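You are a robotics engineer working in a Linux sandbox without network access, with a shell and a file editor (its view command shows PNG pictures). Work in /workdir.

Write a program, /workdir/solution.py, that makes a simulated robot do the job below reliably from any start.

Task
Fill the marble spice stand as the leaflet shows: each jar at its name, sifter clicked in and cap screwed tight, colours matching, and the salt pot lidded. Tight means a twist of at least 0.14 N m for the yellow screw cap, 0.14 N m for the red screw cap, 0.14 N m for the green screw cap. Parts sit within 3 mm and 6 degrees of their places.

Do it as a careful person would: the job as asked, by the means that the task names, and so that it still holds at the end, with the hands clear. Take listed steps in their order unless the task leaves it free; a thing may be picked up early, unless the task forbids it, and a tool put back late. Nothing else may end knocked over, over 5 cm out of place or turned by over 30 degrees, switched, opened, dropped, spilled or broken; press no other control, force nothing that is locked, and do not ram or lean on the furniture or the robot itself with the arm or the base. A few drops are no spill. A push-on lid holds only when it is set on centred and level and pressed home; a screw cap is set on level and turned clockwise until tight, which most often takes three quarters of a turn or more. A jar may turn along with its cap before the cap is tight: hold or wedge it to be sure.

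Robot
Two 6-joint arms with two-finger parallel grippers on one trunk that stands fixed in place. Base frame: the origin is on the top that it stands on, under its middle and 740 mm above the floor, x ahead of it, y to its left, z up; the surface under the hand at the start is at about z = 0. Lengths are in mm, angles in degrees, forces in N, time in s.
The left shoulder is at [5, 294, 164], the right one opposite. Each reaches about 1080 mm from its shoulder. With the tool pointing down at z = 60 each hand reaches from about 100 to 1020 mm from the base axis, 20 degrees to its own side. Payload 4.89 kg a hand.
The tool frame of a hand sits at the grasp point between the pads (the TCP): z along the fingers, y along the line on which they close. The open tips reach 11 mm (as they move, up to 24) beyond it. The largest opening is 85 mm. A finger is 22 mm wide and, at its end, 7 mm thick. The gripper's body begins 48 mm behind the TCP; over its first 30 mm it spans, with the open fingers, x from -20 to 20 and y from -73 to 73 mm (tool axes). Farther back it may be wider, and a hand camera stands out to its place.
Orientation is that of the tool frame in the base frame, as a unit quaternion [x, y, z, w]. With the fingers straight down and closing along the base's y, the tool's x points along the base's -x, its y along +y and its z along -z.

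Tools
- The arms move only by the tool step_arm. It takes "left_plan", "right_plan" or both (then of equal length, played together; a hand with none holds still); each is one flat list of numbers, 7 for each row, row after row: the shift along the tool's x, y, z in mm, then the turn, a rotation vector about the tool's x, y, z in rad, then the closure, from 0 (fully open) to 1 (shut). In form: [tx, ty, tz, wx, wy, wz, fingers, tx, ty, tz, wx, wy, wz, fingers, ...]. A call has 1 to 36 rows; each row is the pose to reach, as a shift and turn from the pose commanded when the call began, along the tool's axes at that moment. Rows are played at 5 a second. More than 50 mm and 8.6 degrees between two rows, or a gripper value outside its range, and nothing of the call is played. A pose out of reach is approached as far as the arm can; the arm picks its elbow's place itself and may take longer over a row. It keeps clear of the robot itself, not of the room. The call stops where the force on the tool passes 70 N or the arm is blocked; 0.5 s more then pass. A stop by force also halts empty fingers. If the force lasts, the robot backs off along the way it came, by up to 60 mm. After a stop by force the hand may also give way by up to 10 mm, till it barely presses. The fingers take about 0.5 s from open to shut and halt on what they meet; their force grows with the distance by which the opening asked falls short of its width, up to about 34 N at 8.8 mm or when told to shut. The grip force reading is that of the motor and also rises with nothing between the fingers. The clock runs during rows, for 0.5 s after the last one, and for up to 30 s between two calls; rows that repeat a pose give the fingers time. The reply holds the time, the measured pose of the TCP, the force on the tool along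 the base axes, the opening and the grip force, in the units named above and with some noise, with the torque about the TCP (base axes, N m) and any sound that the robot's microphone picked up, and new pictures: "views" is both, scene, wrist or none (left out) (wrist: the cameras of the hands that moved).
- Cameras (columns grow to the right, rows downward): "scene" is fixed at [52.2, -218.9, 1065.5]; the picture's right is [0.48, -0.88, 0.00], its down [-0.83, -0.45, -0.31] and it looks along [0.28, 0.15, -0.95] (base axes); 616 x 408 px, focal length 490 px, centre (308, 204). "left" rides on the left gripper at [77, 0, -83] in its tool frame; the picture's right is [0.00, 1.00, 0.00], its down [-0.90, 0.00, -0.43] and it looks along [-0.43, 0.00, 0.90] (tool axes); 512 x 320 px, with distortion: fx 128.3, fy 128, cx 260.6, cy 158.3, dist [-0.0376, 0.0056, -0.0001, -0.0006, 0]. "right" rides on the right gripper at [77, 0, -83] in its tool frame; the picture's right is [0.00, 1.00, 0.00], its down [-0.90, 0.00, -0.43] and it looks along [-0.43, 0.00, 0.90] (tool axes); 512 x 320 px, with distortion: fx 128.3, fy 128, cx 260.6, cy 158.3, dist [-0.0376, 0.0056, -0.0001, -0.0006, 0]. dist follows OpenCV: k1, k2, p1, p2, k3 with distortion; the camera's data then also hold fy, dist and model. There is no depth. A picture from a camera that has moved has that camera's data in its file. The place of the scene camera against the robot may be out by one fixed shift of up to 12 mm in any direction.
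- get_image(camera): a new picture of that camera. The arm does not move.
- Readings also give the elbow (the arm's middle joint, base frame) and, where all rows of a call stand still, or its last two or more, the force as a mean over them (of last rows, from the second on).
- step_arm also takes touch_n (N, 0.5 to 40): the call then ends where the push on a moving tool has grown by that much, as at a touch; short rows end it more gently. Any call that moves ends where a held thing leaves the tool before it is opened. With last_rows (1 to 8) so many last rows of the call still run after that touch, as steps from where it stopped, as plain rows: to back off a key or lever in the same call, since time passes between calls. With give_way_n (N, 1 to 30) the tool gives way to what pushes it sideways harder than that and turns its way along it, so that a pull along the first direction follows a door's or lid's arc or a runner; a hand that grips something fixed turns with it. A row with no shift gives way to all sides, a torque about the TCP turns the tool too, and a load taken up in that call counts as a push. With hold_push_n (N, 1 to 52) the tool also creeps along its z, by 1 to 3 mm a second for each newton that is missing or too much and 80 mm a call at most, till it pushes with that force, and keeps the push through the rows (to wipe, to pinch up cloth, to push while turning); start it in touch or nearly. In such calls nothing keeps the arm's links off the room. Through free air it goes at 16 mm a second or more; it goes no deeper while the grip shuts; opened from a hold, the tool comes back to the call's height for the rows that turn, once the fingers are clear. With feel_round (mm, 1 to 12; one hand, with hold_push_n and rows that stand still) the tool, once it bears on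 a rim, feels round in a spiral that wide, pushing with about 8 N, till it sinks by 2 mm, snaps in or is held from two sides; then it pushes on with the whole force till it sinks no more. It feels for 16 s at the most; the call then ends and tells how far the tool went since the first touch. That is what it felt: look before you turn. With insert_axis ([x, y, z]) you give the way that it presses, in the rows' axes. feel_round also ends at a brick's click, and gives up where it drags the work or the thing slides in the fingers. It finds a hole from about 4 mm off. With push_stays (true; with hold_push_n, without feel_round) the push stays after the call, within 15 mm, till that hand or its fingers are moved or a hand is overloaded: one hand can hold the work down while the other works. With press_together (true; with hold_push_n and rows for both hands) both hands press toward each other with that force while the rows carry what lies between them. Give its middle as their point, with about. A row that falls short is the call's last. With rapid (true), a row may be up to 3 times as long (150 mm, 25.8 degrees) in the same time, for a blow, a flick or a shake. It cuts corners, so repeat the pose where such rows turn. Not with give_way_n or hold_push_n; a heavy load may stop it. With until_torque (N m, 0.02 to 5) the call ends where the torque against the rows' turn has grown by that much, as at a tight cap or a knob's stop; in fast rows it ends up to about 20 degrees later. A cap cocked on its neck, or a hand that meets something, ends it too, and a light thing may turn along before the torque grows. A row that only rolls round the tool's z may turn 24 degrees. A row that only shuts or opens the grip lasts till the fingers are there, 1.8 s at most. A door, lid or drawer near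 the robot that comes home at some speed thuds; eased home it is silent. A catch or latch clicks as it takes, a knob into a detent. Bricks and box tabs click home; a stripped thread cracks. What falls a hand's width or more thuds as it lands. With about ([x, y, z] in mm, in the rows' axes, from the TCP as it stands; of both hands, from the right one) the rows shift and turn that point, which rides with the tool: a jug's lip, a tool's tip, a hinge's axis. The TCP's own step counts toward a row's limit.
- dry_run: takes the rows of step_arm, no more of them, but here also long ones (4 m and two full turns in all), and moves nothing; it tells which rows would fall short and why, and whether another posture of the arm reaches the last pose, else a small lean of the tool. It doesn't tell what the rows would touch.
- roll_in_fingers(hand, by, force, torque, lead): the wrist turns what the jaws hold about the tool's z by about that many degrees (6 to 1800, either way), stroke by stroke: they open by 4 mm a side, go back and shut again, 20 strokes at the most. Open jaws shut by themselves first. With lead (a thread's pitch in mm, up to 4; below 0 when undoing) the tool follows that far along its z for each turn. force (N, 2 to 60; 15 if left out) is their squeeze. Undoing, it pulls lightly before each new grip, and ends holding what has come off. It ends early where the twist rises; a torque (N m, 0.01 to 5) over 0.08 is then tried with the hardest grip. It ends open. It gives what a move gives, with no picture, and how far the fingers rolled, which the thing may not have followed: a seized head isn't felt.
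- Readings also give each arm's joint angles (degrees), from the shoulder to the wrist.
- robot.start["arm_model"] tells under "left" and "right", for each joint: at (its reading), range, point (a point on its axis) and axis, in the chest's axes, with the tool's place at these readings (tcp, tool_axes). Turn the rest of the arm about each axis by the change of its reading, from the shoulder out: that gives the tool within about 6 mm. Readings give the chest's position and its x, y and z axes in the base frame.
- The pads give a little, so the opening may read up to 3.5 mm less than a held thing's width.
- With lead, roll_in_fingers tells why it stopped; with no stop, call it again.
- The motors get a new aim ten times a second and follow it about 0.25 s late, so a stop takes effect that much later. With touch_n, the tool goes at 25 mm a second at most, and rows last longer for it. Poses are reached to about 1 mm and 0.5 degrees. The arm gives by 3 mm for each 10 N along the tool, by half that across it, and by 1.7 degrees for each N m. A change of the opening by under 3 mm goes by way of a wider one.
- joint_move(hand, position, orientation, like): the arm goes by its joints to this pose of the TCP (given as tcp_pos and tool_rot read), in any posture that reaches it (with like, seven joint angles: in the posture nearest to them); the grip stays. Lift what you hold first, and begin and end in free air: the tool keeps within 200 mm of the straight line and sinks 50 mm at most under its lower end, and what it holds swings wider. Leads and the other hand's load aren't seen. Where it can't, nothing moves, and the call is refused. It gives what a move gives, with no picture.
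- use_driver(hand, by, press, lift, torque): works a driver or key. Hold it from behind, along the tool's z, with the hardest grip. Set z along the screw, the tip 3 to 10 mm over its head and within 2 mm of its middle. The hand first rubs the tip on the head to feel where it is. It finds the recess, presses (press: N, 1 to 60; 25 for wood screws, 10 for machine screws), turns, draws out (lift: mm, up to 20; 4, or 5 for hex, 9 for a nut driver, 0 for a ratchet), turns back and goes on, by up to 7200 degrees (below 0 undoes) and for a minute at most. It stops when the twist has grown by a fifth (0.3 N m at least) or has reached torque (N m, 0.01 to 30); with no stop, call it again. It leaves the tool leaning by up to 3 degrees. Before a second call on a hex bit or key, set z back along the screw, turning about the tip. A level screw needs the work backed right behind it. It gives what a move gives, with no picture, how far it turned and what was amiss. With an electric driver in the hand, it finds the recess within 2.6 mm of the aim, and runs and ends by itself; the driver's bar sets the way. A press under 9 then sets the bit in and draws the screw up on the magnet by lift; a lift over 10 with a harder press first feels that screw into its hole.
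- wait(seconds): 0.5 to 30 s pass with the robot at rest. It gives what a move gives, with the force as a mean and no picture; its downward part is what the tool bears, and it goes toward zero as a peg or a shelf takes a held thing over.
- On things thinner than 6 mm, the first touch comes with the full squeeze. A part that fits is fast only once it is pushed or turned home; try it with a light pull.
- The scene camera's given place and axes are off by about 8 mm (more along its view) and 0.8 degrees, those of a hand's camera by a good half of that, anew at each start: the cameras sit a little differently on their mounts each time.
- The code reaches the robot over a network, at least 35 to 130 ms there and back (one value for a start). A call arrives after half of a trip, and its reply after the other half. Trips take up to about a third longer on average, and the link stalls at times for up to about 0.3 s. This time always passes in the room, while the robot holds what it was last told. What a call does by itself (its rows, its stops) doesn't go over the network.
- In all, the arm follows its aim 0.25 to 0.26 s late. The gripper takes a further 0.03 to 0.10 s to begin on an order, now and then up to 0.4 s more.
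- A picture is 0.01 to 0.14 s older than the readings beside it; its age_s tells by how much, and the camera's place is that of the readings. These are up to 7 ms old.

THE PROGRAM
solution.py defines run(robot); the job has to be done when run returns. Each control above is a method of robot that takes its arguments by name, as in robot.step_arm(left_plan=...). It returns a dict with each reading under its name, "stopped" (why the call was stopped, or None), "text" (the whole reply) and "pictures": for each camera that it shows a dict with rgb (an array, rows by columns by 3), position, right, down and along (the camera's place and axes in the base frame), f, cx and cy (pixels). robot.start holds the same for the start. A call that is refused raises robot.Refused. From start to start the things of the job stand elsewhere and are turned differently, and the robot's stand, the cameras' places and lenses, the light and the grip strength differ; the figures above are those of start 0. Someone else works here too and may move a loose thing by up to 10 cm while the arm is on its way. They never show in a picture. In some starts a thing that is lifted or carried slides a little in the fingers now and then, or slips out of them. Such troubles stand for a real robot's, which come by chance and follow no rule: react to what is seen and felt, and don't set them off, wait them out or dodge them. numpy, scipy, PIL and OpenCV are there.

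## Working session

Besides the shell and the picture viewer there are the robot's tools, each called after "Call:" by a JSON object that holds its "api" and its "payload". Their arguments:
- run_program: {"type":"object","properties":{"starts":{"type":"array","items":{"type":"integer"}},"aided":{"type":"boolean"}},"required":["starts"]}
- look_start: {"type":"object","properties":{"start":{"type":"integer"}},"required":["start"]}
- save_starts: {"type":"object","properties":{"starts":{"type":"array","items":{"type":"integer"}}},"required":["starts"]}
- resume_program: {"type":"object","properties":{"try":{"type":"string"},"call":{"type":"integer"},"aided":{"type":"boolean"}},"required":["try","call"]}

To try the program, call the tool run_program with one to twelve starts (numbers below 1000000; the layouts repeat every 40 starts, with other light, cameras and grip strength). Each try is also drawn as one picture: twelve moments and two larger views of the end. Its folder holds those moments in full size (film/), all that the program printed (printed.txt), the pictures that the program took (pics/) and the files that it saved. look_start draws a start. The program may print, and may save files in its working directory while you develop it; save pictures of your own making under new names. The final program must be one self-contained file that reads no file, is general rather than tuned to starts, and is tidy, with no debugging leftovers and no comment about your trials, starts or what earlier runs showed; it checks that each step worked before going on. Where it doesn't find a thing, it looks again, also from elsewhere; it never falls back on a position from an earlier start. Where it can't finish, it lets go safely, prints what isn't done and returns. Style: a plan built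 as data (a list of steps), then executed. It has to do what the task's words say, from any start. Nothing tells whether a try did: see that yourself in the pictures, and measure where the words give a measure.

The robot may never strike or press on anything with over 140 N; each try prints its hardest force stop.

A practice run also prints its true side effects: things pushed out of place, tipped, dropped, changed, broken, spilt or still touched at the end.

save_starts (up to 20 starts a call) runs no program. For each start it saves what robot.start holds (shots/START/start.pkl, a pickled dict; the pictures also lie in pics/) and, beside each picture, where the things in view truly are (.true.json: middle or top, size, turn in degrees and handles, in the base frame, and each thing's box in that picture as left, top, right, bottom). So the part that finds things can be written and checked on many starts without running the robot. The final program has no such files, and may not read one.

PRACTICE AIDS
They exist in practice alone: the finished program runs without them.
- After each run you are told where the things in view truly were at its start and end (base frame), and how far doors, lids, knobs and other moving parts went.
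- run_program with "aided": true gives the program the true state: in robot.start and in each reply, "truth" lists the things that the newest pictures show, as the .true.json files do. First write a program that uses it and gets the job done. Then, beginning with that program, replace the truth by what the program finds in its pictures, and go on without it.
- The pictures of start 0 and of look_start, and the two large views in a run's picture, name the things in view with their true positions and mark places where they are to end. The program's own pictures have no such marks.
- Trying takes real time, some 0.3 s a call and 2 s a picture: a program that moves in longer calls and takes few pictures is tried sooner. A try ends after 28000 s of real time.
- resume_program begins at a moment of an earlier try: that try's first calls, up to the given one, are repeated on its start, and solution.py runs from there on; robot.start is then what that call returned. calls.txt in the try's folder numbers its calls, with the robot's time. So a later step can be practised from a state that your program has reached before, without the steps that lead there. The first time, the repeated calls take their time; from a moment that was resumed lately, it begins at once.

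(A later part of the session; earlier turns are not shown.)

```bash
cd /workdir && cat src/00_head.py src/10_things.py
```

```text
"""Fill the marble spice stand: jars, sifters, screw caps, salt pot and lid.

Lengths are in mm and angles in degrees.  A pose is a 4 x 4 matrix.  The file holds, in this
order: geometry, the things of the job, the arms, the cameras, the skills and the plan.
"""
import itertools
from collections import namedtuple
from functools import cached_property, partial

import cv2
import numpy as np
from scipy.ndimage import gaussian_filter1d
from scipy.spatial.transform import Rotation

# ---------------------------------------------------------------------------------- geometry

X, Y, Z = np.eye(3)


class Trouble(Exception):
    """A step did not work out as expected."""


def unit(v):
    return v / np.maximum(np.linalg.norm(v, axis=-1, keepdims=True), 1e-9)


def turn(axis, degrees):
    return Rotation.from_rotvec(unit(np.asarray(axis, float)) * np.radians(degrees)).as_matrix()


def make_pose(position=(0, 0, 0), axes=None):
    pose = np.eye(4)
    pose[:3, 3] = position
    if axes is not None:
        pose[:3, :3] = axes
    return pose


def small_pose(v):
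    """The pose for a shift v[:3] and a rotation vector v[3:] in degrees."""
    return make_pose(v[:3], cv2.Rodrigues(np.radians(np.asarray(v[3:6], float)))[0])


def shifted(pose, shift):
    return make_pose(pose[:3, 3] + shift, pose[:3, :3])


def inverse(pose):
    return make_pose(-pose[:3, :3].T @ pose[:3, 3], pose[:3, :3].T)


def apply(pose, points):
    return np.asarray(points, float) @ pose[:3, :3].T + pose[:3, 3]


def difference(a, b):
    """Shift and rotation vector (degrees) from pose a to pose b, along the axes of a."""
    step = inverse(a) @ b
    return np.r_[step[:3, 3], np.degrees(Rotation.from_matrix(step[:3, :3]).as_rotvec())]


def heading(v):
    return np.degrees(np.arctan2(v[1], v[0]))


def tilt_of(pose):
    return np.degrees(np.arccos(np.clip(pose[2, 2], -1, 1)))


def level(pose):
    """The same pose with its z axis swung upright the shortest way."""
    swing = turn(np.cross(pose[:3, 2], Z) + 1e-9 * X, tilt_of(pose))
    return make_pose(pose[:3, 3], swing @ pose[:3, :3])


def pointing_down(yaw, pitch=0.0):
    """Tool axes with the camera behind the heading yaw and the fingers pitched toward it."""
    return turn(Z, yaw) @ turn(Y, -pitch) @ np.diag([-1.0, 1.0, -1.0])


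def ring(count, offset=0.0):
    angles = (np.arange(count) + offset) * 2 * np.pi / count
    return np.c_[np.cos(angles), np.sin(angles), np.zeros(count)]


# ------------------------------------------------------------------------ the things of the job

# A thing's frame has its origin in the middle of its foot and z along its axis.  A piece is an
# upright cylinder or square prism; a grip is the width, the height of the hold on the axis and
# the distance of that hold from the finger tips.
Piece = namedtuple('Piece', 'square radius bottom top')
Grip = namedtuple('Grip', 'width height depth')
Kind = namedtuple('Kind', 'name pieces grip')
Solid = namedtuple('Solid', 'pose half round')

JAR = Kind('jar', [Piece(True, 22, 0, 72), Piece(False, 18, 72, 88)], Grip(44, 55, 14))
POT = Kind('pot', [Piece(False, 22, 0, 55)], Grip(44, 43, 12))
CAP = Kind('cap', [Piece(False, 22, 0, 20)], Grip(44, 12, 8))
SIFTER = Kind('sifter', [Piece(False, 14, 0, 7), Piece(False, 18, 7, 10)], Grip(36, 8.5, 4))
LID = Kind('lid', [Piece(False, 16.5, 0, 8), Piece(False, 23, 8, 14), Piece(False, 9, 14, 28)],
           Grip(18, 23.5, 7))

NECK_BORE, POT_BORE = 15.5, 18.5
LABEL_HEIGHT, LABEL_HALF = 45.8, (16.3, 9.3)

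STAND_HALF = np.array([155.0, 40.0, 20.0])
STAND_TOP = 40.0
POCKET_FLOOR = 14.0
POCKETS = {'yellow': -112.5, 'red': -37.5, 'green': 37.5, 'blue': 112.5}
STRIP_Y, STRIP_HALF = -33.0, (21.9, 3.8)
BOARD_TOP = 8.0
DISH_HALF = np.array([65.0, 102.0, 16.0])
LEAFLET_WIDTH, LEAFLET_LENGTH, LEAFLET_LEAN = 420.0, 297.0, 27.0


def box(low, high, frame=np.eye(4)):
    low, high = np.array(low, float), np.array(high, float)
    return Solid(frame @ make_pose((low + high) / 2), (high - low) / 2, False)


def rod(a, b, radius):
    a, b = np.array(a, float), np.array(b, float)
    along = unit(b - a)
    across = unit(np.cross(Y, along))
    axes = np.c_[across, np.cross(along, across), along]
    half = np.array([radius, radius, np.linalg.norm(b - a) / 2])
    return Solid(make_pose((a + b) / 2, axes), half, True)


class Solids:
    """Boxes and cylinders that stand in the way of the robot or of its view."""

    def __init__(self, solids):
        self.middles = np.array([s.pose[:3, 3] for s in solids])
        self.axes = np.array([s.pose[:3, :3] for s in solids])
        self.halves = np.array([s.half for s in solids])
        self.round = np.array([s.round for s in solids])

    def gaps(self, balls):
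        """How far each of the balls (rows of x, y, z, radius) stays from the nearest solid."""
        local = (balls[None, :, :3] - self.middles[:, None]) @ self.axes
        out = np.abs(local) - self.halves[:, None]
        radial = np.hypot(local[self.round, :, 0], local[self.round, :, 1])
        out[self.round, :, 0] = radial - self.halves[self.round, :1]
        out[self.round, :, 1] = -1e3
        distance = np.linalg.norm(np.maximum(out, 0), axis=2) + np.minimum(out.max(axis=2), 0)
        return distance.min(axis=0) - balls[:, 3]

    def hide(self, eye, points):
        """Whether the line of sight from eye to each of the points runs through a solid."""
        start = (eye - self.middles[:, None]) @ self.axes
        step = (points - eye) @ self.axes + 1e-9
        ends = (np.array([-1, 1])[:, None, None, None] * self.halves[:, None] - start) / step
        enter, leave = ends.min(axis=0).max(axis=2), ends.max(axis=0).min(axis=2)
        nearest = -(start * step)[..., :2].sum(axis=2) / (step[..., :2] ** 2).sum(axis=2)
        nearest = np.minimum(np.maximum(nearest, np.maximum(enter, 0)), np.minimum(leave, 1))
        radial = np.linalg.norm((start + nearest[..., None] * step)[..., :2], axis=2)
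        inside = ~self.round[:, None] | (radial < self.halves[:, :1])
        return ((np.maximum(enter, 0) < np.minimum(leave, 1)) & inside).any(axis=0)


class Part:
    """A loose part; pose is None as long as it has not been found."""

    def __init__(self, name, kind, colour):
        self.name, self.kind, self.colour = name, kind, colour
        self.paint = 'ochre' if kind is JAR and colour == 'yellow' else colour
        self.pose = None
        self.fitted = False

    @property
    def height(self):
        return self.kind.pieces[-1].top

    @property
    def middle(self):
        return apply(self.pose, Z * self.height / 2)

    def solids(self):
        return [Solid(self.pose @ make_pose(Z * (p.bottom + p.top) / 2),
                      np.array([p.radius, p.radius, (p.top - p.bottom) / 2]), not p.square)
                for p in self.kind.pieces]

    def corners(self):
        """Points along the edges of the part, in its own frame."""
        points = []
        for piece in self.kind.pieces:
            outline = ring(16)
            if piece.square:
                outline /= np.abs(outline).max(axis=1, keepdims=True)
            points += [outline * piece.radius + Z * z for z in (piece.bottom, piece.top)]
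        return np.vstack(points)

    def balls(self):
        corners = self.corners()[::2]
        return np.c_[corners, np.zeros(len(corners))]

    def lowest(self, pose):
        return apply(pose, self.corners())[:, 2].min()


class Room:
    """What is known of the counter and of all that stands on it."""

    def __init__(self):
        self.stand = None
        self.leaflet = None
        self.dish = None
        self.left_wall = 580.0
        parts = [Part(f'{spice} jar', JAR, colour) for spice, colour in
                 (('turmeric', 'yellow'), ('paprika', 'red'), ('parsley', 'green'))]
        parts += [Part(f'{colour} {kind.name}', kind, colour)
                  for kind in (SIFTER, CAP) for colour in ('yellow', 'red', 'green')]
        parts += [Part('salt pot', POT, 'blue'), Part('salt pot lid', LID, 'brown')]
        self.parts = {part.name: part for part in parts}

    def pocket(self, colour):
        return self.stand @ make_pose((POCKETS[colour], 0, POCKET_FLOOR))

    def furniture(self):
        solids = [box((-400, self.left_wall, -50), (900, 1200, 1500)),
                  box((685, -1200, -50), (1200, 1200, 1500)),
                  rod((0, 0, 0), (0, 0, 120), 55),
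                  box((-130, -27, 110), (72, 27, 145)),
                  rod((0, 0, 130), (-200, 0, 800), 22)]
        if self.leaflet is not None:
            half = LEAFLET_WIDTH / 2
            face = self.leaflet @ make_pose(axes=turn(Y, LEAFLET_LEAN))
            solids += [box((0, -half, 0), (30, half, LEAFLET_LENGTH), face),
                       box((0, -half, 0), (193, half, 6), self.leaflet),
                       box((90, -half, 0), (193, half, 170), self.leaflet)]
        if self.dish is not None:
            solids.append(box(-DISH_HALF * [1, 1, 0], DISH_HALF * [1, 1, 2], self.dish))
        return solids

    def obstacles(self, without=()):
        solids = self.furniture()
        if self.stand is not None and 'stand' not in without:
            solids.append(Solid(self.stand @ make_pose(Z * STAND_HALF[2]), STAND_HALF, False))
        for part in self.parts.values():
            if part.pose is not None and part not in without:
                solids += part.solids()
        return Solids(solids)
```

```bash
cd /workdir && cat src/20_arm.py src/30_hand.py
```

```text
# -------------------------------------------------------------------------------- the arm model

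MIRROR = {'left': np.array([1.0, -1.0, 1.0]), 'right': np.ones(3)}
SHOULDER = np.array([60.0, -420.0, 164.0])
UPPER_ARM, FOREARM, WRIST_OFFSET, WRIST_LINK, TOOL_LENGTH = 425.0, 392.0, 134.0, 100.0, 242.0
JOINT_LOW = np.array([-166, -92, 8, -60, 20, -168])
JOINT_HIGH = np.array([166, 108, 162.5, 265, 160, 168])
SELF_MARGIN, ARM_MARGIN = 48.0, 38.0
OPEN = 85.0
BASES = {side: np.array([(*(SHOULDER * mirror)[:2], z, 71 if z < 50 else 60)
                         for z in (0, 30, 64, 94, 124, 154, 184)])
         for side, mirror in MIRROR.items()}


def joints_for(side, pose):
    """Joint angles that put the tool at pose with the elbow up, or None if there are none."""
    mirror = MIRROR[side]
    x, z = pose[:3, 0] * mirror, pose[:3, 2] * mirror
    wrist = pose[:3, 3] * mirror - TOOL_LENGTH * z - SHOULDER
    radius = np.hypot(wrist[0], wrist[1])
    if radius <= WRIST_OFFSET:
        return None
    pan = np.arctan2(wrist[1], wrist[0]) - np.arcsin(WRIST_OFFSET / radius)
    ahead, aside = np.array([[np.cos(pan), np.sin(pan), 0], [-np.sin(pan), np.cos(pan), 0]])
    link = unit(np.cross(z, aside))
    end = wrist - WRIST_LINK * link
    out, up = end @ ahead, end[2]
    cosine = (out ** 2 + up ** 2 - UPPER_ARM ** 2 - FOREARM ** 2) / (2 * UPPER_ARM * FOREARM)
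    if abs(cosine) > 1:
        return None
    elbow = np.arccos(cosine)
    lift = np.arctan2(out, up) - np.arctan2(FOREARM * np.sin(elbow), UPPER_ARM + FOREARM * cosine)
    joints = np.degrees([pan, lift, elbow, lift + elbow + np.arctan2(link[2], link @ ahead),
                         np.arccos(z @ aside), np.arctan2(np.cross(x, link) @ z, -link @ x)])
    return joints if np.all((joints > JOINT_LOW) & (joints < JOINT_HIGH)) else None


def tip_reach(width):
    """How far the finger tips reach beyond the tool's centre at this opening."""
    return 57.15 * np.sqrt(1 - (width / 114.3 - 0.1) ** 2) - 32.8


def finger_balls(width):
    tip = tip_reach(width)
    return np.array([(x, side * (width / 2 + radius), tip - back, radius)
                     for side in (1, -1) for x in (-7.5, 0, 7.5)
                     for back, radius in ((3.5, 3.5), (12, 4), (22, 5), (33, 6))])


def palm_balls(width):
    balls = [(0, 0, -68, 20), (0, 0, -100, 44), (0, 0, -135, 42), (-42, 0, -105, 15),
             (58, 0, -108, 10), (82, 0, -96, 20)]
    for side in (1, -1):
        balls += [(0, side * (width / 2 + 13), tip_reach(width) - 48, 14),
                  (0, side * 24, -68, 20), (0, side * (45 + width / 10), -60, 20)]
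    return np.array(balls, float)


def place_balls(pose, balls):
    return np.c_[apply(pose, balls[:, :3]), balls[:, 3]]


def ball_gap(a, b):
    distance = np.linalg.norm(a[:, None, :3] - b[None, :, :3], axis=2)
    return (distance - a[:, None, 3] - b[None, :, 3]).min()


class Posture:
    """An arm at given joint angles, as balls in the base frame."""

    def __init__(self, side, joints, width):
        pan, lift, elbow, bend, swing, roll = np.radians(joints)
        self.joints, mirror = joints, MIRROR[side]
        ahead, aside = np.array([[np.cos(pan), np.sin(pan), 0], [-np.sin(pan), np.cos(pan), 0]])
        knee = SHOULDER + UPPER_ARM * (np.sin(lift) * ahead + np.cos(lift) * Z)
        end = knee + FOREARM * (np.sin(lift + elbow) * ahead + np.cos(lift + elbow) * Z)
        link = np.cos(bend - lift - elbow) * ahead + np.sin(bend - lift - elbow) * Z
        wrist = end + WRIST_LINK * link + WRIST_OFFSET * aside
        z = np.cos(swing) * aside + np.sin(swing) * np.cross(aside, link)
        x = -np.cos(roll) * link + np.sin(roll) * np.cross(link, z)

        def chain(a, b, radius, count):
            share = np.linspace(0, 1, count)[:, None]
            return np.c_[(a + share * (b - a)) * mirror, np.full(count, radius)]

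        self.tool = make_pose((wrist + TOOL_LENGTH * z) * mirror,
                              np.c_[x * mirror, np.cross(z * mirror, x * mirror), z * mirror])
        self.post = np.vstack([BASES[side],
                               chain(SHOULDER + 138 * aside, knee + 138 * aside, 50, 15)])
        self.housing = chain(SHOULDER + 60 * aside, SHOULDER + 150 * aside, 60, 4)
        self.forearm = np.vstack([chain(knee + 27 * aside, knee + 147 * aside, 56, 4),
                                  chain(knee + 7 * aside, end + 7 * aside, 39, 12)])
        self.wrist = np.vstack([chain(end - 13 * aside, end + 127 * aside, 40, 5),
                                chain(wrist - 110 * link, wrist + 10 * link, 40, 5),
                                chain(wrist - 20 * z, wrist + 70 * z, 40, 4)])
        self.palm = place_balls(self.tool, palm_balls(width))
        self.fingers = place_balls(self.tool, finger_balls(width))
        self.links = np.vstack([self.post, self.housing, self.forearm, self.wrist, self.palm])

    def self_gap(self):
        """Room left before the hand comes nearer to its own arm than the robot allows."""
        front = np.vstack([self.wrist, self.palm, self.fingers[::4]])
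        return min(ball_gap(front, self.post) - SELF_MARGIN, ball_gap(front, self.housing) - 10)

    def gap_to(self, other):
        mine, theirs = (np.vstack([p.links, p.fingers[::4]]) for p in (self, other))
        return ball_gap(mine, theirs) - ARM_MARGIN

    def gap_to_base(self, side):
        """The same for that part of the other arm which cannot move away."""
        return ball_gap(np.vstack([self.links, self.fingers[::4]]), BASES[side]) - SELF_MARGIN

    def room_gap(self, obstacles):
        arm = np.vstack([self.forearm, self.wrist, self.palm])
        return min(obstacles.gaps(arm).min() - 8, obstacles.gaps(self.fingers).min(),
                   (arm[:, 2] - arm[:, 3]).min() - BOARD_TOP - 6)


# ------------------------------------------------------------------------------ moving the hands

ROW_SHIFT, ROW_TURN, CALL_ROWS, CALL_TURN = 42.0, 7.5, 34, 160.0
CRUISE = 122.0          # fingers and loads travel at this height, above all loose things
TRAVEL_GAP = 12.0


def rows_needed(a, b, shift=ROW_SHIFT):
    step = difference(a, b)
    return max(np.linalg.norm(step[:3]) / shift, np.linalg.norm(step[3:]) / ROW_TURN)


def straight(a, b, shift=ROW_SHIFT):
    """Poses on the straight way from a to b, one for each row."""
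    count, step = int(rows_needed(a, b, shift)) + 1, difference(a, b)
    return [a @ small_pose(step * i / count) for i in range(1, count + 1)]


def thinned(poses):
    """Those poses after the first that are needed as rows."""
    kept = poses[:1]
    for pose, following in zip(poses[1:], poses[2:]):
        if rows_needed(kept[-1], following) > 1:
            kept.append(pose)
    return kept[1:] + poses[-1:]


class Rig:
    """The robot, its latest readings and the room as it knows it."""

    def __init__(self, robot):
        self.robot, self.reading = robot, dict(robot.start)
        self.room = Room()
        self.left, self.right = Hand(self, 'left'), Hand(self, 'right')
        self.left.other, self.right.other = self.right, self.left
        self.hands = [self.left, self.right]

    def call(self, control, **arguments):
        try:
            reply = getattr(self.robot, control)(**arguments)
        except self.robot.Refused as refusal:
            raise Trouble(f'{control} was refused: {refusal}') from refusal
        self.reading.update(reply)
        return reply


class Hand:
    """One arm with its gripper and camera; load is the part held and hold its pose in the tool."""

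    def __init__(self, rig, side):
        self.rig, self.room, self.side, self.other = rig, rig.room, side, None
        self.opening = OPEN
        self.load, self.hold = None, None
        self.mount = np.zeros(6)

    def read(self, name):
        return self.rig.reading[f'{self.side}_{name}']

    @property
    def pose(self):
        axes = Rotation.from_quat(self.read('tool_rot')).as_matrix()
        return make_pose(self.read('tcp_pos'), axes)

    @property
    def width(self):
        return min(self.read('grip_width'), OPEN)

    @property
    def posture(self):
        return Posture(self.side, np.delete(self.read('joint angles'), 2), self.width)

    def posture_at(self, pose, width=None):
        joints = joints_for(self.side, pose)
        return None if joints is None else Posture(self.side, joints, width or self.width)

    def postures_to(self, start, goal, width=None):
        """Postures along a straight way, or None if a part of it is out of reach."""
        postures = [self.posture_at(pose, width) for pose in straight(start, goal, 20)]
        return None if None in postures else postures

    def underside(self, pose):
        """Height of the lowest point of fingers and load with the tool at pose."""
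        low = (place_balls(pose, finger_balls(self.width)) @ [0, 0, 1, -1]).min()
        return min(low, self.load.lowest(pose @ self.hold)) if self.load else low

    def clear(self, postures, obstacles, gap):
        """Whether arm and load keep this gap to the obstacles in all of the postures."""
        for posture in postures:
            if posture.self_gap() < 0 or posture.room_gap(obstacles) < gap:
                return False
            if posture.gap_to_base(self.other.side) < 0:
                return False
            if self.load:
                balls = place_balls(posture.tool @ self.hold, self.load.balls())
                if min(obstacles.gaps(balls).min(), ball_gap(balls, posture.post)) < gap:
                    return False
        return True

    def raised(self, pose, height=CRUISE):
        return shifted(pose, Z * max(height - self.underside(pose), 0))

    def swing(self, a, b):
        """Postures from a to b with all joints turning evenly."""
        count = int(np.abs(b.joints - a.joints) @ [1, 1, 1, 0.5, 0.5, 0.3] / 1.5) + 1
        return [Posture(self.side, a.joints + (b.joints - a.joints) * i / count, self.width)
                for i in range(1, count + 1)]

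    def perches(self):
        """Postures high over the counter, to rest in or to pass through."""
        mirror = MIRROR[self.side]
        for height, radius, bearing in itertools.product(
                (300, 420), (380, 520), (0, 25, -25, 50, -50, 75, -75, 100, -100)):
            place = (SHOULDER * [1, 1, 0] + radius * turn(Z, bearing) @ X + height * Z) * mirror
            posture = self.posture_at(make_pose(place, pointing_down(bearing * mirror[1])))
            if posture and abs(place[1]) < 780:
                yield posture

    def route(self, goal, avoid=None):
        """Postures that lead up, across and down to goal, or None if no way is clear."""
        obstacles, here, end = self.room.obstacles([self.load]), self.posture, self.posture_at(goal)

        def free(postures, gap):
            return (postures is not None and self.clear(postures[1::2], obstacles, gap)
                    and not (avoid and any(p.gap_to(avoid) < 0 for p in postures[3::3])))

        if end is None or not self.clear([end], obstacles, 2):
            return None
        ways = [(height, None) for height in (CRUISE, 180, 280)]
        ways += [(height, perch) for height in (CRUISE, 220) for perch in self.perches()]
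        for height, perch in ways:
            top = self.raised(goal, height)
            up = self.postures_to(self.pose, self.raised(self.pose, height))
            down, over = self.postures_to(top, goal), self.posture_at(top)
            if over is None or not free(down, 2):
                continue
            up = up if free(up, -2) else [here]
            stops = [up[-1], perch, over] if perch else [up[-1], over]
            across = [p for a, b in zip(stops, stops[1:]) for p in self.swing(a, b)]
            gap = min(TRAVEL_GAP, up[-1].room_gap(obstacles) - 2, over.room_gap(obstacles) - 2)
            if free(across, gap):
                return [here] + up + across + down
        return None

    def give_way(self, postures):
        """Move off if the other arm, in any of these postures, would come too near."""
        def gap(mine):
            return min(p.gap_to(mine) for p in postures[::3] + postures[-1:])

        here = self.posture
        if gap(here) > 0:
            return
        for perch in sorted(self.perches(), key=lambda p: np.abs(p.joints - here.joints)[:3].sum()):
            way = gap(perch) > 15 and self.route(perch.tool, self.other.posture)
            if way:
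                self.play(thinned([p.tool for p in way]))
                return
        raise Trouble(f'the {self.side} arm cannot get out of the way')

    def play(self, poses, **options):
        """Run the tool through poses.  Gives the last reply; only a touch may end it early."""
        while True:
            here = self.pose
            rows = [difference(here, pose) for pose in poses[:CALL_ROWS]]
            rows = list(itertools.takewhile(lambda r: np.linalg.norm(r[3:]) < CALL_TURN, rows))
            plan = [float(number) for row in rows + rows[-1:]
                    for number in (*row[:3], *np.radians(row[3:]), 1 - self.opening / OPEN)]
            reply = self.rig.call('step_arm', **{f'{self.side}_plan': plan}, **options)
            if options and (reply['stopped'] or len(rows) == len(poses)):
                return reply
            if reply['stopped'] or rows_needed(self.pose, poses[len(rows) - 1]) > 0.25:
                raise Trouble(f'the {self.side} arm was held up: {reply["stopped"]}')
            poses = poses[len(rows):]
            if not poses:
                return reply

    def travel(self, goal):
        way = self.route(goal)
        if way is None:
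            raise Trouble(f'there is no clear way for the {self.side} hand')
        self.other.give_way(way)
        self.play(thinned([p.tool for p in way]))

    def slide(self, goal, shift=ROW_SHIFT, **options):
        """Go straight to goal."""
        self.other.give_way(self.postures_to(self.pose, goal) or [self.posture])
        return self.play(straight(self.pose, goal, shift), **options)

    def settle(self, goal):
        """Go straight to goal and correct what is left of the way."""
        for _ in range(4):
            self.slide(goal)
            step = difference(self.pose, goal)
            if np.linalg.norm(step[:2]) < 0.7 and np.linalg.norm(step[3:]) < 0.5:
                return

    def set_fingers(self, opening):
        self.opening = float(np.clip(opening, 0, OPEN))
        self.play([self.pose] * 2)
```

```bash
cd /workdir && cat src/40_view.py src/50_search.py
```

```text
# ---------------------------------------------------------------------------------------- views

CAMERA = np.array([77.0, 0.0, -83.0])
CAMERA_AXIS = np.array([-0.43, 0.0, 0.903])

# For each paint: the hues at which it sets in, is full, begins to fade and is gone, and the
# saturations at which it sets in and is full.
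PAINTS = {'yellow': ((39, 44, 62, 72), (0.12, 0.3)), 'ochre': ((24, 30, 47, 54), (0.45, 0.62)),
          'red': ((-24, -12, 14, 20), (0.12, 0.35)), 'green': ((55, 70, 150, 170), (0.08, 0.25)),
          'blue': ((195, 208, 232, 250), (0.1, 0.3)), 'brown': ((10, 18, 31, 36), (0.08, 0.25))}


def ramp(values, low, high):
    return np.clip((values - low) / (high - low), 0, 1)


def grid(xs, ys, z):
    return np.stack(np.meshgrid(xs, ys, [z], indexing='ij'), axis=-1)[:, :, 0].astype(float)


def pick_up(image, pixels):
    """The values of an image at an array of pixels with two leading axes."""
    return cv2.remap(image, pixels.astype(np.float32), None, cv2.INTER_LINEAR)


def hand_solids(width):
    """Fingers, knuckles and palm in the tool's frame, as far as they block the hand's camera."""
    tip, solids = tip_reach(width), [box((-38, -45, -150), (38, 45, -62))]
    for side in (1, -1):
        mirror = np.diag([1.0, side, 1.0, 1.0])
        solids += [box((-11.5, width / 2, tip - 40), (11.5, width / 2 + 8, tip + 0.5), mirror),
                   box((-15, width / 2 + 2, tip - 58), (15, width / 2 + 24, tip - 34), mirror),
                   box((-20, width / 2, -90), (20, 54 + width / 4, tip - 52), mirror),
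                   box((-20, 8 + width / 5, -90), (20, 50, tip - 66), mirror)]
    return solids


class View:
    """A picture from a hand's camera, with what is needed to tell where things show in it."""

    def __init__(self, hand):
        picture = hand.rig.call('get_image', camera=hand.side)['pictures'][hand.side]
        self.side, self.tool, self.width = hand.side, hand.pose, hand.width
        self.rgb = np.asarray(picture['rgb'], np.float32)
        axes = Rotation.from_matrix(np.c_[picture['right'], picture['down'], picture['along']])
        self.nominal = make_pose(apply(self.tool, CAMERA), axes.as_matrix())
        self.lens = picture['f'], picture['fy'], picture['cx'], picture['cy'], picture['dist']
        mine, theirs = hand.posture, hand.other.posture
        self.arms = np.vstack([mine.post, mine.housing, mine.forearm, theirs.links, theirs.fingers])
        self.fingers = Solids([Solid(self.tool @ s.pose, s.half, False)
                               for s in hand_solids(self.width)])
        self.mount, self.layers = hand.mount, {}

    def camera(self, mount=None):
        return self.nominal @ small_pose(self.mount if mount is None else mount)

    @property
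    def eye(self):
        return self.camera()[:3, 3]

    def pixels(self, points, mount=None):
        """Columns and rows at which points show; far outside the picture if they do not."""
        local = apply(inverse(self.camera(mount)), points)
        depth = np.maximum(local[..., 2], np.hypot(local[..., 0], local[..., 1]) / 3.2 + 1e-6)
        x, y = local[..., 0] / depth, local[..., 1] / depth
        fx, fy, cx, cy, (k1, k2, p1, p2, _) = self.lens
        r2 = x * x + y * y
        scale = 1 + k1 * r2 + k2 * r2 * r2
        return np.stack([fx * (x * scale + 2 * p1 * x * y + p2 * (r2 + 2 * x * x)) + cx,
                         fy * (y * scale + 2 * p2 * x * y + p1 * (r2 + 2 * y * y)) + cy], axis=-1)

    def sees(self, points, obstacles=None):
        """Whether points lie in the picture with nothing that is known in front of them."""
        rows, columns = self.rgb.shape[:2]
        pixels, eye = self.pixels(points), self.eye
        seen = np.all((pixels > 3) & (pixels < [columns - 4, rows - 4]), axis=1)
        seen[seen] = ~self.fingers.hide(eye, points[seen])
        rays, balls = points[seen] - eye, self.arms[:, :3] - eye
        along = unit(rays) @ balls.T
        missed = (balls ** 2).sum(axis=1) - along ** 2 > self.arms[:, 3] ** 2
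        reach = np.linalg.norm(rays, axis=1, keepdims=True)
        seen[seen] = (missed | (along < 0) | (along > reach)).all(axis=1)
        if obstacles is not None:
            seen[seen] = ~obstacles.hide(eye, points[seen])
        return seen

    @cached_property
    def unblocked(self):
        """An image that is 1 where the robot does not block the view."""
        rows, columns = self.rgb.shape[:2]
        fx, fy, cx, cy, distortion = self.lens
        pixels = grid(np.arange(3.5, columns, 8), np.arange(3.5, rows, 8), 0)
        rays = cv2.undistortPoints(pixels[..., :2].reshape(-1, 1, 2),
                                   np.array([[fx, 0, cx], [0, fy, cy], [0, 0, 1]]), distortion)
        rays = unit(np.c_[rays[:, 0], np.ones(len(rays))])
        seen = self.sees(apply(self.camera(), rays * 900)).reshape(pixels.shape[:2]).T
        return ramp(cv2.resize(seen.astype(np.float32), (columns, rows)), 0.5, 1)

    @cached_property
    def hsv(self):
        """Hue, saturation and value, scaled so that the counter is a grey of value 1."""
        counter = grid(range(60, 441, 20), range(-480, 481, 20), 0).reshape(-1, 3)
        counter = counter[self.sees(counter)]
        colours = pick_up(self.rgb, self.pixels(counter)[None])[0] if len(counter) else []
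        greys = [c + 1 for c in colours if np.ptp(c) < 0.28 * c.max()] or [np.full(3, 80.0)]
        cast = np.median([c / c.mean() for c in greys], axis=0)
        grey = cast * np.median(np.mean(greys, axis=1))
        hue, saturation, value = cv2.split(cv2.cvtColor((self.rgb / grey).astype(np.float32),
                                                        cv2.COLOR_RGB2HSV))
        return (hue + 60) % 360 - 60, saturation, value

    def layer(self, paint):
        """An image of how much each pixel looks like this paint, from 0 to 1.

        White is lighter than the counter as a whole, pale is lighter than what lies around it.
        """
        if paint not in self.layers:
            hue, saturation, value = self.hsv
            if paint == 'white':
                layer = ramp(value * (1 - saturation), 1.0, 1.7) * ramp(saturation, 0.35, 0.2)
            elif paint == 'pale':
                pale = cv2.GaussianBlur(value * (1 - saturation), (0, 0), 0.6)
                ground = cv2.blur(cv2.morphologyEx(pale, cv2.MORPH_OPEN, np.ones((23, 23))), (9, 9))
                layer = ramp(pale / (ground + 0.25), 1.05, 1.6) * ramp(saturation, 0.4, 0.22)
            else:
                hues, saturations = PAINTS[paint]
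                layer = (ramp(hue, *hues[:2]) * ramp(hue, hues[3], hues[2])
                         * ramp(saturation, *saturations) * ramp(saturation * value, 0.08, 0.22))
            self.layers[paint] = layer.astype(np.float32)
        return self.layers[paint]


# ----------------------------------------------------------------------- rough poses from colours

# A patch is a set of surface points with their normals and the gain for each paint seen on them.
# A sketch is a list of patches, and the corners of a body with the gains for paints just around it.
Patch = namedtuple('Patch', 'points normals gains')
Sketch = namedtuple('Sketch', 'patches corners around')
# A clue is a spot or ring of paint at one of some heights; anchor is its place on the part's axis
# and tilts holds pairs of a tilt that goes with it and the step by which to try headings.
Clue = namedtuple('Clue', 'paint heights radius anchor tilts')


def patch(faces, **gains):
    """A patch from pairs of points and their normals."""
    faces = [np.broadcast_arrays(np.reshape(points, (-1, 3)), normals) for points, normals in faces]
    return Patch(*map(np.vstack, zip(*faces)), gains)


def jar_sketch(part):
    def faces(heights):
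        return [(grid([22], (-11, 0, 11), z) @ turn(Z, angle).T, turn(Z, angle) @ X)
                for z in heights for angle in (0, 90, 180, 270)]

    white, coloured = {'pale': 0.3, part.paint: -0.2}, {part.paint: 0.3, 'pale': -0.15}
    neck = [(ring(8) * 18 + Z * 80, ring(8)), (ring(10) * 17 + Z * 88, Z)]
    ends = [(ring(4) * 14, -Z), (ring(4, 0.5) * 26 + Z * 62, Z)]
    return Sketch([patch(neck, **white), patch(faces((40, 51)), **white),
                   patch(faces((59,)), **coloured),
                   patch(faces((12, 29, 67)) + ends, **coloured)],
                  part.corners()[::2], {part.paint: -0.3, 'pale': -0.15})


def part_sketch(part):
    if part.kind is JAR:
        return jar_sketch(part)
    piece = max(part.kind.pieces, key=lambda p: p.radius)
    rim = ring(12) * (piece.radius - 2.5)
    ends = rim if part.kind is POT else np.vstack([rim, ring(6) * piece.radius * 0.65])
    faces = [(ends + Z * piece.top, Z), (ends + Z * piece.bottom, -Z)]
    faces += [(ring(10) * p.radius + Z * z, ring(10))
              for p in part.kind.pieces for z in np.arange(p.bottom + 5, p.top - 3, 11)]
    return Sketch([patch(faces, **{part.paint: 1})], part.corners(), {part.paint: -1})


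def stand_sketch():
    frame = [(grid(np.linspace(-145, 145, 9), [32], STAND_TOP), Z),
             (grid(np.linspace(-148, 148, 5), (-30, -10, 12), STAND_TOP), Z)]
    strips = [patch([(grid((x - 14, x, x + 14), [STRIP_Y], STAND_TOP), Z)], **{colour: 0.1})
              for colour, x in POCKETS.items()]
    pockets = patch([(grid(list(POCKETS.values()), (-8, 8), STAND_TOP), Z)], white=-0.2)
    corners = np.array(list(itertools.product((-160, 160), (-45, 45), (0, STAND_TOP))), float)
    return Sketch([patch(frame, white=0.8), pockets] + strips, corners, {'white': -0.5})


def leaflet_sketch():
    lean, half = turn(Y, LEAFLET_LEAN), LEAFLET_WIDTH / 2
    across = np.linspace(-1, 1, 11) * (half - 12)

    def face(ys, heights):
        return [(grid([0], ys, z) @ lean.T, lean @ -X) for z in heights]

    return Sketch([patch(face(across, [9]), white=0.5),
                   patch(face((half - 8, 8 - half), (20, 50, 80)), white=0.5),
                   patch([(grid([-12], across, 0), Z)], white=-0.5),
                   patch(face((half + 14, -half - 14), (10, 30, 50)), white=-0.5)], None, {})


def dish_sketch():
    outline = ring(28) / np.abs(ring(28)).max(axis=1, keepdims=True)
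    return Sketch([patch([(outline * (DISH_HALF - 10) + Z * 15, Z)], blue=1),
                   patch([(outline * (DISH_HALF + 10) + Z * 15, Z)], blue=-1)], None, {})


def likeness(views, sketch, poses):
    """How well each of the poses makes the sketch agree with the views; 1 is a full match."""
    axes, origins = poses[:, :3, :3].transpose(0, 2, 1), poses[:, None, :3, 3]
    sums = np.zeros((2, len(sketch.patches) + 1, len(poses)))

    def add(index, view, pixels, weights, gains):
        weights = weights * pick_up(view.unblocked, pixels)
        values = sum(gain * pick_up(view.layer(paint), pixels) for paint, gain in gains.items())
        sums[:, index] += (weights * values).mean(axis=1), weights.mean(axis=1)

    for view in views:
        nearness = (300 / np.linalg.norm(view.eye - origins, axis=2)) ** 2
        for index, (points, normals, gains) in enumerate(sketch.patches):
            points = points @ axes + origins
            facing = (unit(view.eye - points) * (normals @ axes)).sum(axis=2)
            add(index, view, view.pixels(points), ramp(facing, 0.1, 0.6) * nearness, gains)
        if sketch.around:
            corners, out = view.pixels(sketch.corners @ axes + origins), ring(14)[:, :2]
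            outline = np.take_along_axis(corners, (corners @ out.T).argmax(axis=1)[..., None], 1)
            outline = outline + 2.0 * out
            between = [outline + share * (np.roll(outline, 1, axis=1) - outline)
                       for share in (0, 1 / 3, 2 / 3)]
            add(-1, view, np.hstack(between), nearness, sketch.around)
    return (sums[0] / (sums[1] + 0.02)).sum(axis=0)


def evolve(views, sketch, poses, spread, pivot=np.zeros(3), rounds=7):
    """Breed the best of the poses by ever smaller random changes; gives the pose and its score."""
    random = np.random.default_rng(0)
    poses = np.array(poses)
    scores = likeness(views, sketch, poses)
    for size in np.geomspace(1, 0.2, rounds):
        best = np.argsort(-scores)[:10]
        changes = random.normal(size=(120, 6)) * spread * size
        steps = np.tile(np.eye(4), (len(changes), 1, 1))
        steps[:, :3, :3] = Rotation.from_rotvec(np.radians(changes[:, 3:])).as_matrix()
        steps[:, :3, 3] = changes[:, :3] + pivot - steps[:, :3, :3] @ pivot
        young = np.repeat(poses[best], len(changes) // len(best), axis=0) @ steps
        poses = np.concatenate([poses[best], young])
        scores = np.r_[scores[best], likeness(views, sketch, young)]
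    return poses[scores.argmax()], scores.max()


def mosaic(views, points, image_of):
    """The mean over the views of an image's values at a grid of points."""
    total, weight = 0, 0.05
    for view in views:
        pixels = view.pixels(points)
        share = pick_up(view.unblocked, pixels) * (300 / np.linalg.norm(points - view.eye, axis=2)) ** 2
        total, weight = total + share * pick_up(image_of(view), pixels), weight + share
    return total / weight


def clues(part):
    """What gives the part away when it stands or leans, and when it lies."""
    standing, lying = ((0, 360), (20, 45)), ((90, 15), (68, 30))
    if part.kind is JAR:
        return [Clue('pale', (88, 96), 17, 88, standing), Clue(part.paint, (35,), 0, 20, lying)]
    if part.kind is POT:
        return [Clue('blue', (55, 63), 20, 55, standing), Clue('blue', (30,), 0, 27, lying)]
    height = part.kind.grip.height
    return [Clue(part.paint, (height + 6,), 0, height, standing + ((90, 30), (135, 45), (180, 360)))]


def spots(views, clue, obstacles, near, count=6):
    """Places outside the obstacles where a spot or ring of the clue's paint stands out."""
    step = 4
    radii = np.hypot(*np.mgrid[-10:11, -10:11]) * step
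    inner = np.exp(-((radii - clue.radius) / (4 if clue.radius else 14)) ** 2)
    outer = np.exp(-((radii - clue.radius) / (12 if clue.radius else 34)) ** 2)
    found = []
    for z in clue.heights:
        points = grid(range(-60, 680, step), range(-660, 700, step), z)
        contrast = cv2.filter2D(mosaic(views, points, lambda view: view.layer(clue.paint)), -1,
                                inner / inner.sum() - outer / outer.sum())
        peaks = (contrast == cv2.dilate(contrast, np.ones((9, 9)))) & (contrast > 0.05)
        found += zip(contrast[peaks], points[peaks])
    chosen = []
    for _, point in sorted(found, key=lambda spot: -spot[0]):
        if (len(chosen) < count and obstacles.gaps(np.r_[point, 6][None])[0] > 0
                and (near is None or np.linalg.norm((point - near)[:2]) < 150)
                and all(np.linalg.norm((point - other)[:2]) > 25 for other in chosen)):
            chosen.append(point)
    return chosen


def resting_poses(part, clue, spot):
    """Poses in which the part might rest so that its clue shows at spot."""
    poses = []
    for tilt, step in clue.tilts:
        for yaw in range(0, 90, 15) if part.kind is JAR and tilt == 0 else range(0, 360, step):
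            axes = turn(Z, yaw) @ turn(Y, tilt)
            pose = make_pose(spot - axes[:, 2] * clue.anchor, axes)
            pose = shifted(pose, Z * (BOARD_TOP / 2 - part.lowest(pose)))
            poses += [shifted(pose, shift) for shift in [0 * X, *ring(5) * (4 if clue.radius else 8)]]
    return poses


def best_views(views, point, obstacles, count):
    """The nearest of the views that show the surroundings of point."""
    around = point + np.vstack([ring(6) * 25, [Z * 25]])
    views = [view for view in views if view.sees(around, obstacles).mean() > 0.7]
    return sorted(views, key=lambda view: np.linalg.norm(view.eye - point))[:count]


def search_stand(views):
    random = np.random.default_rng(0)
    sketch = stand_sketch()
    poses = np.array([make_pose((x, y, 0), turn(Z, yaw)) for x, y, yaw in
                      random.uniform((130, -280, 0), (480, 300, 180), (3000, 3))])
    found = []
    for pose in poses[np.argsort(-likeness(views, sketch, poses))[:4]]:
        for yaw in (0, 180):
            starts = [pose @ make_pose(X * x, turn(Z, yaw)) for x in range(-90, 91, 15)]
            found.append(evolve(views, sketch, starts, (14, 10, 0, 0, 0, 6)))
    return max(found, key=lambda match: match[1])


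def search_level(views, sketch, xs, ys):
    """The best pose for a thing that stands about square to the robot."""
    poses = [make_pose(point) for point in grid(xs, ys, 0).reshape(-1, 3)]
    return evolve(views, sketch, poses, (8, 8, 0, 0, 0, 3))


def search_left_wall(views):
    """Where the pale wall begins at the counter's left end."""
    ys = np.arange(540, 900, 5)
    white = np.median(mosaic(views, grid(range(150, 550, 20), ys, 0), lambda v: v.hsv[2]), axis=0)
    return ys[gaussian_filter1d(np.log(white + 0.1), 2, order=1).argmax()]
```

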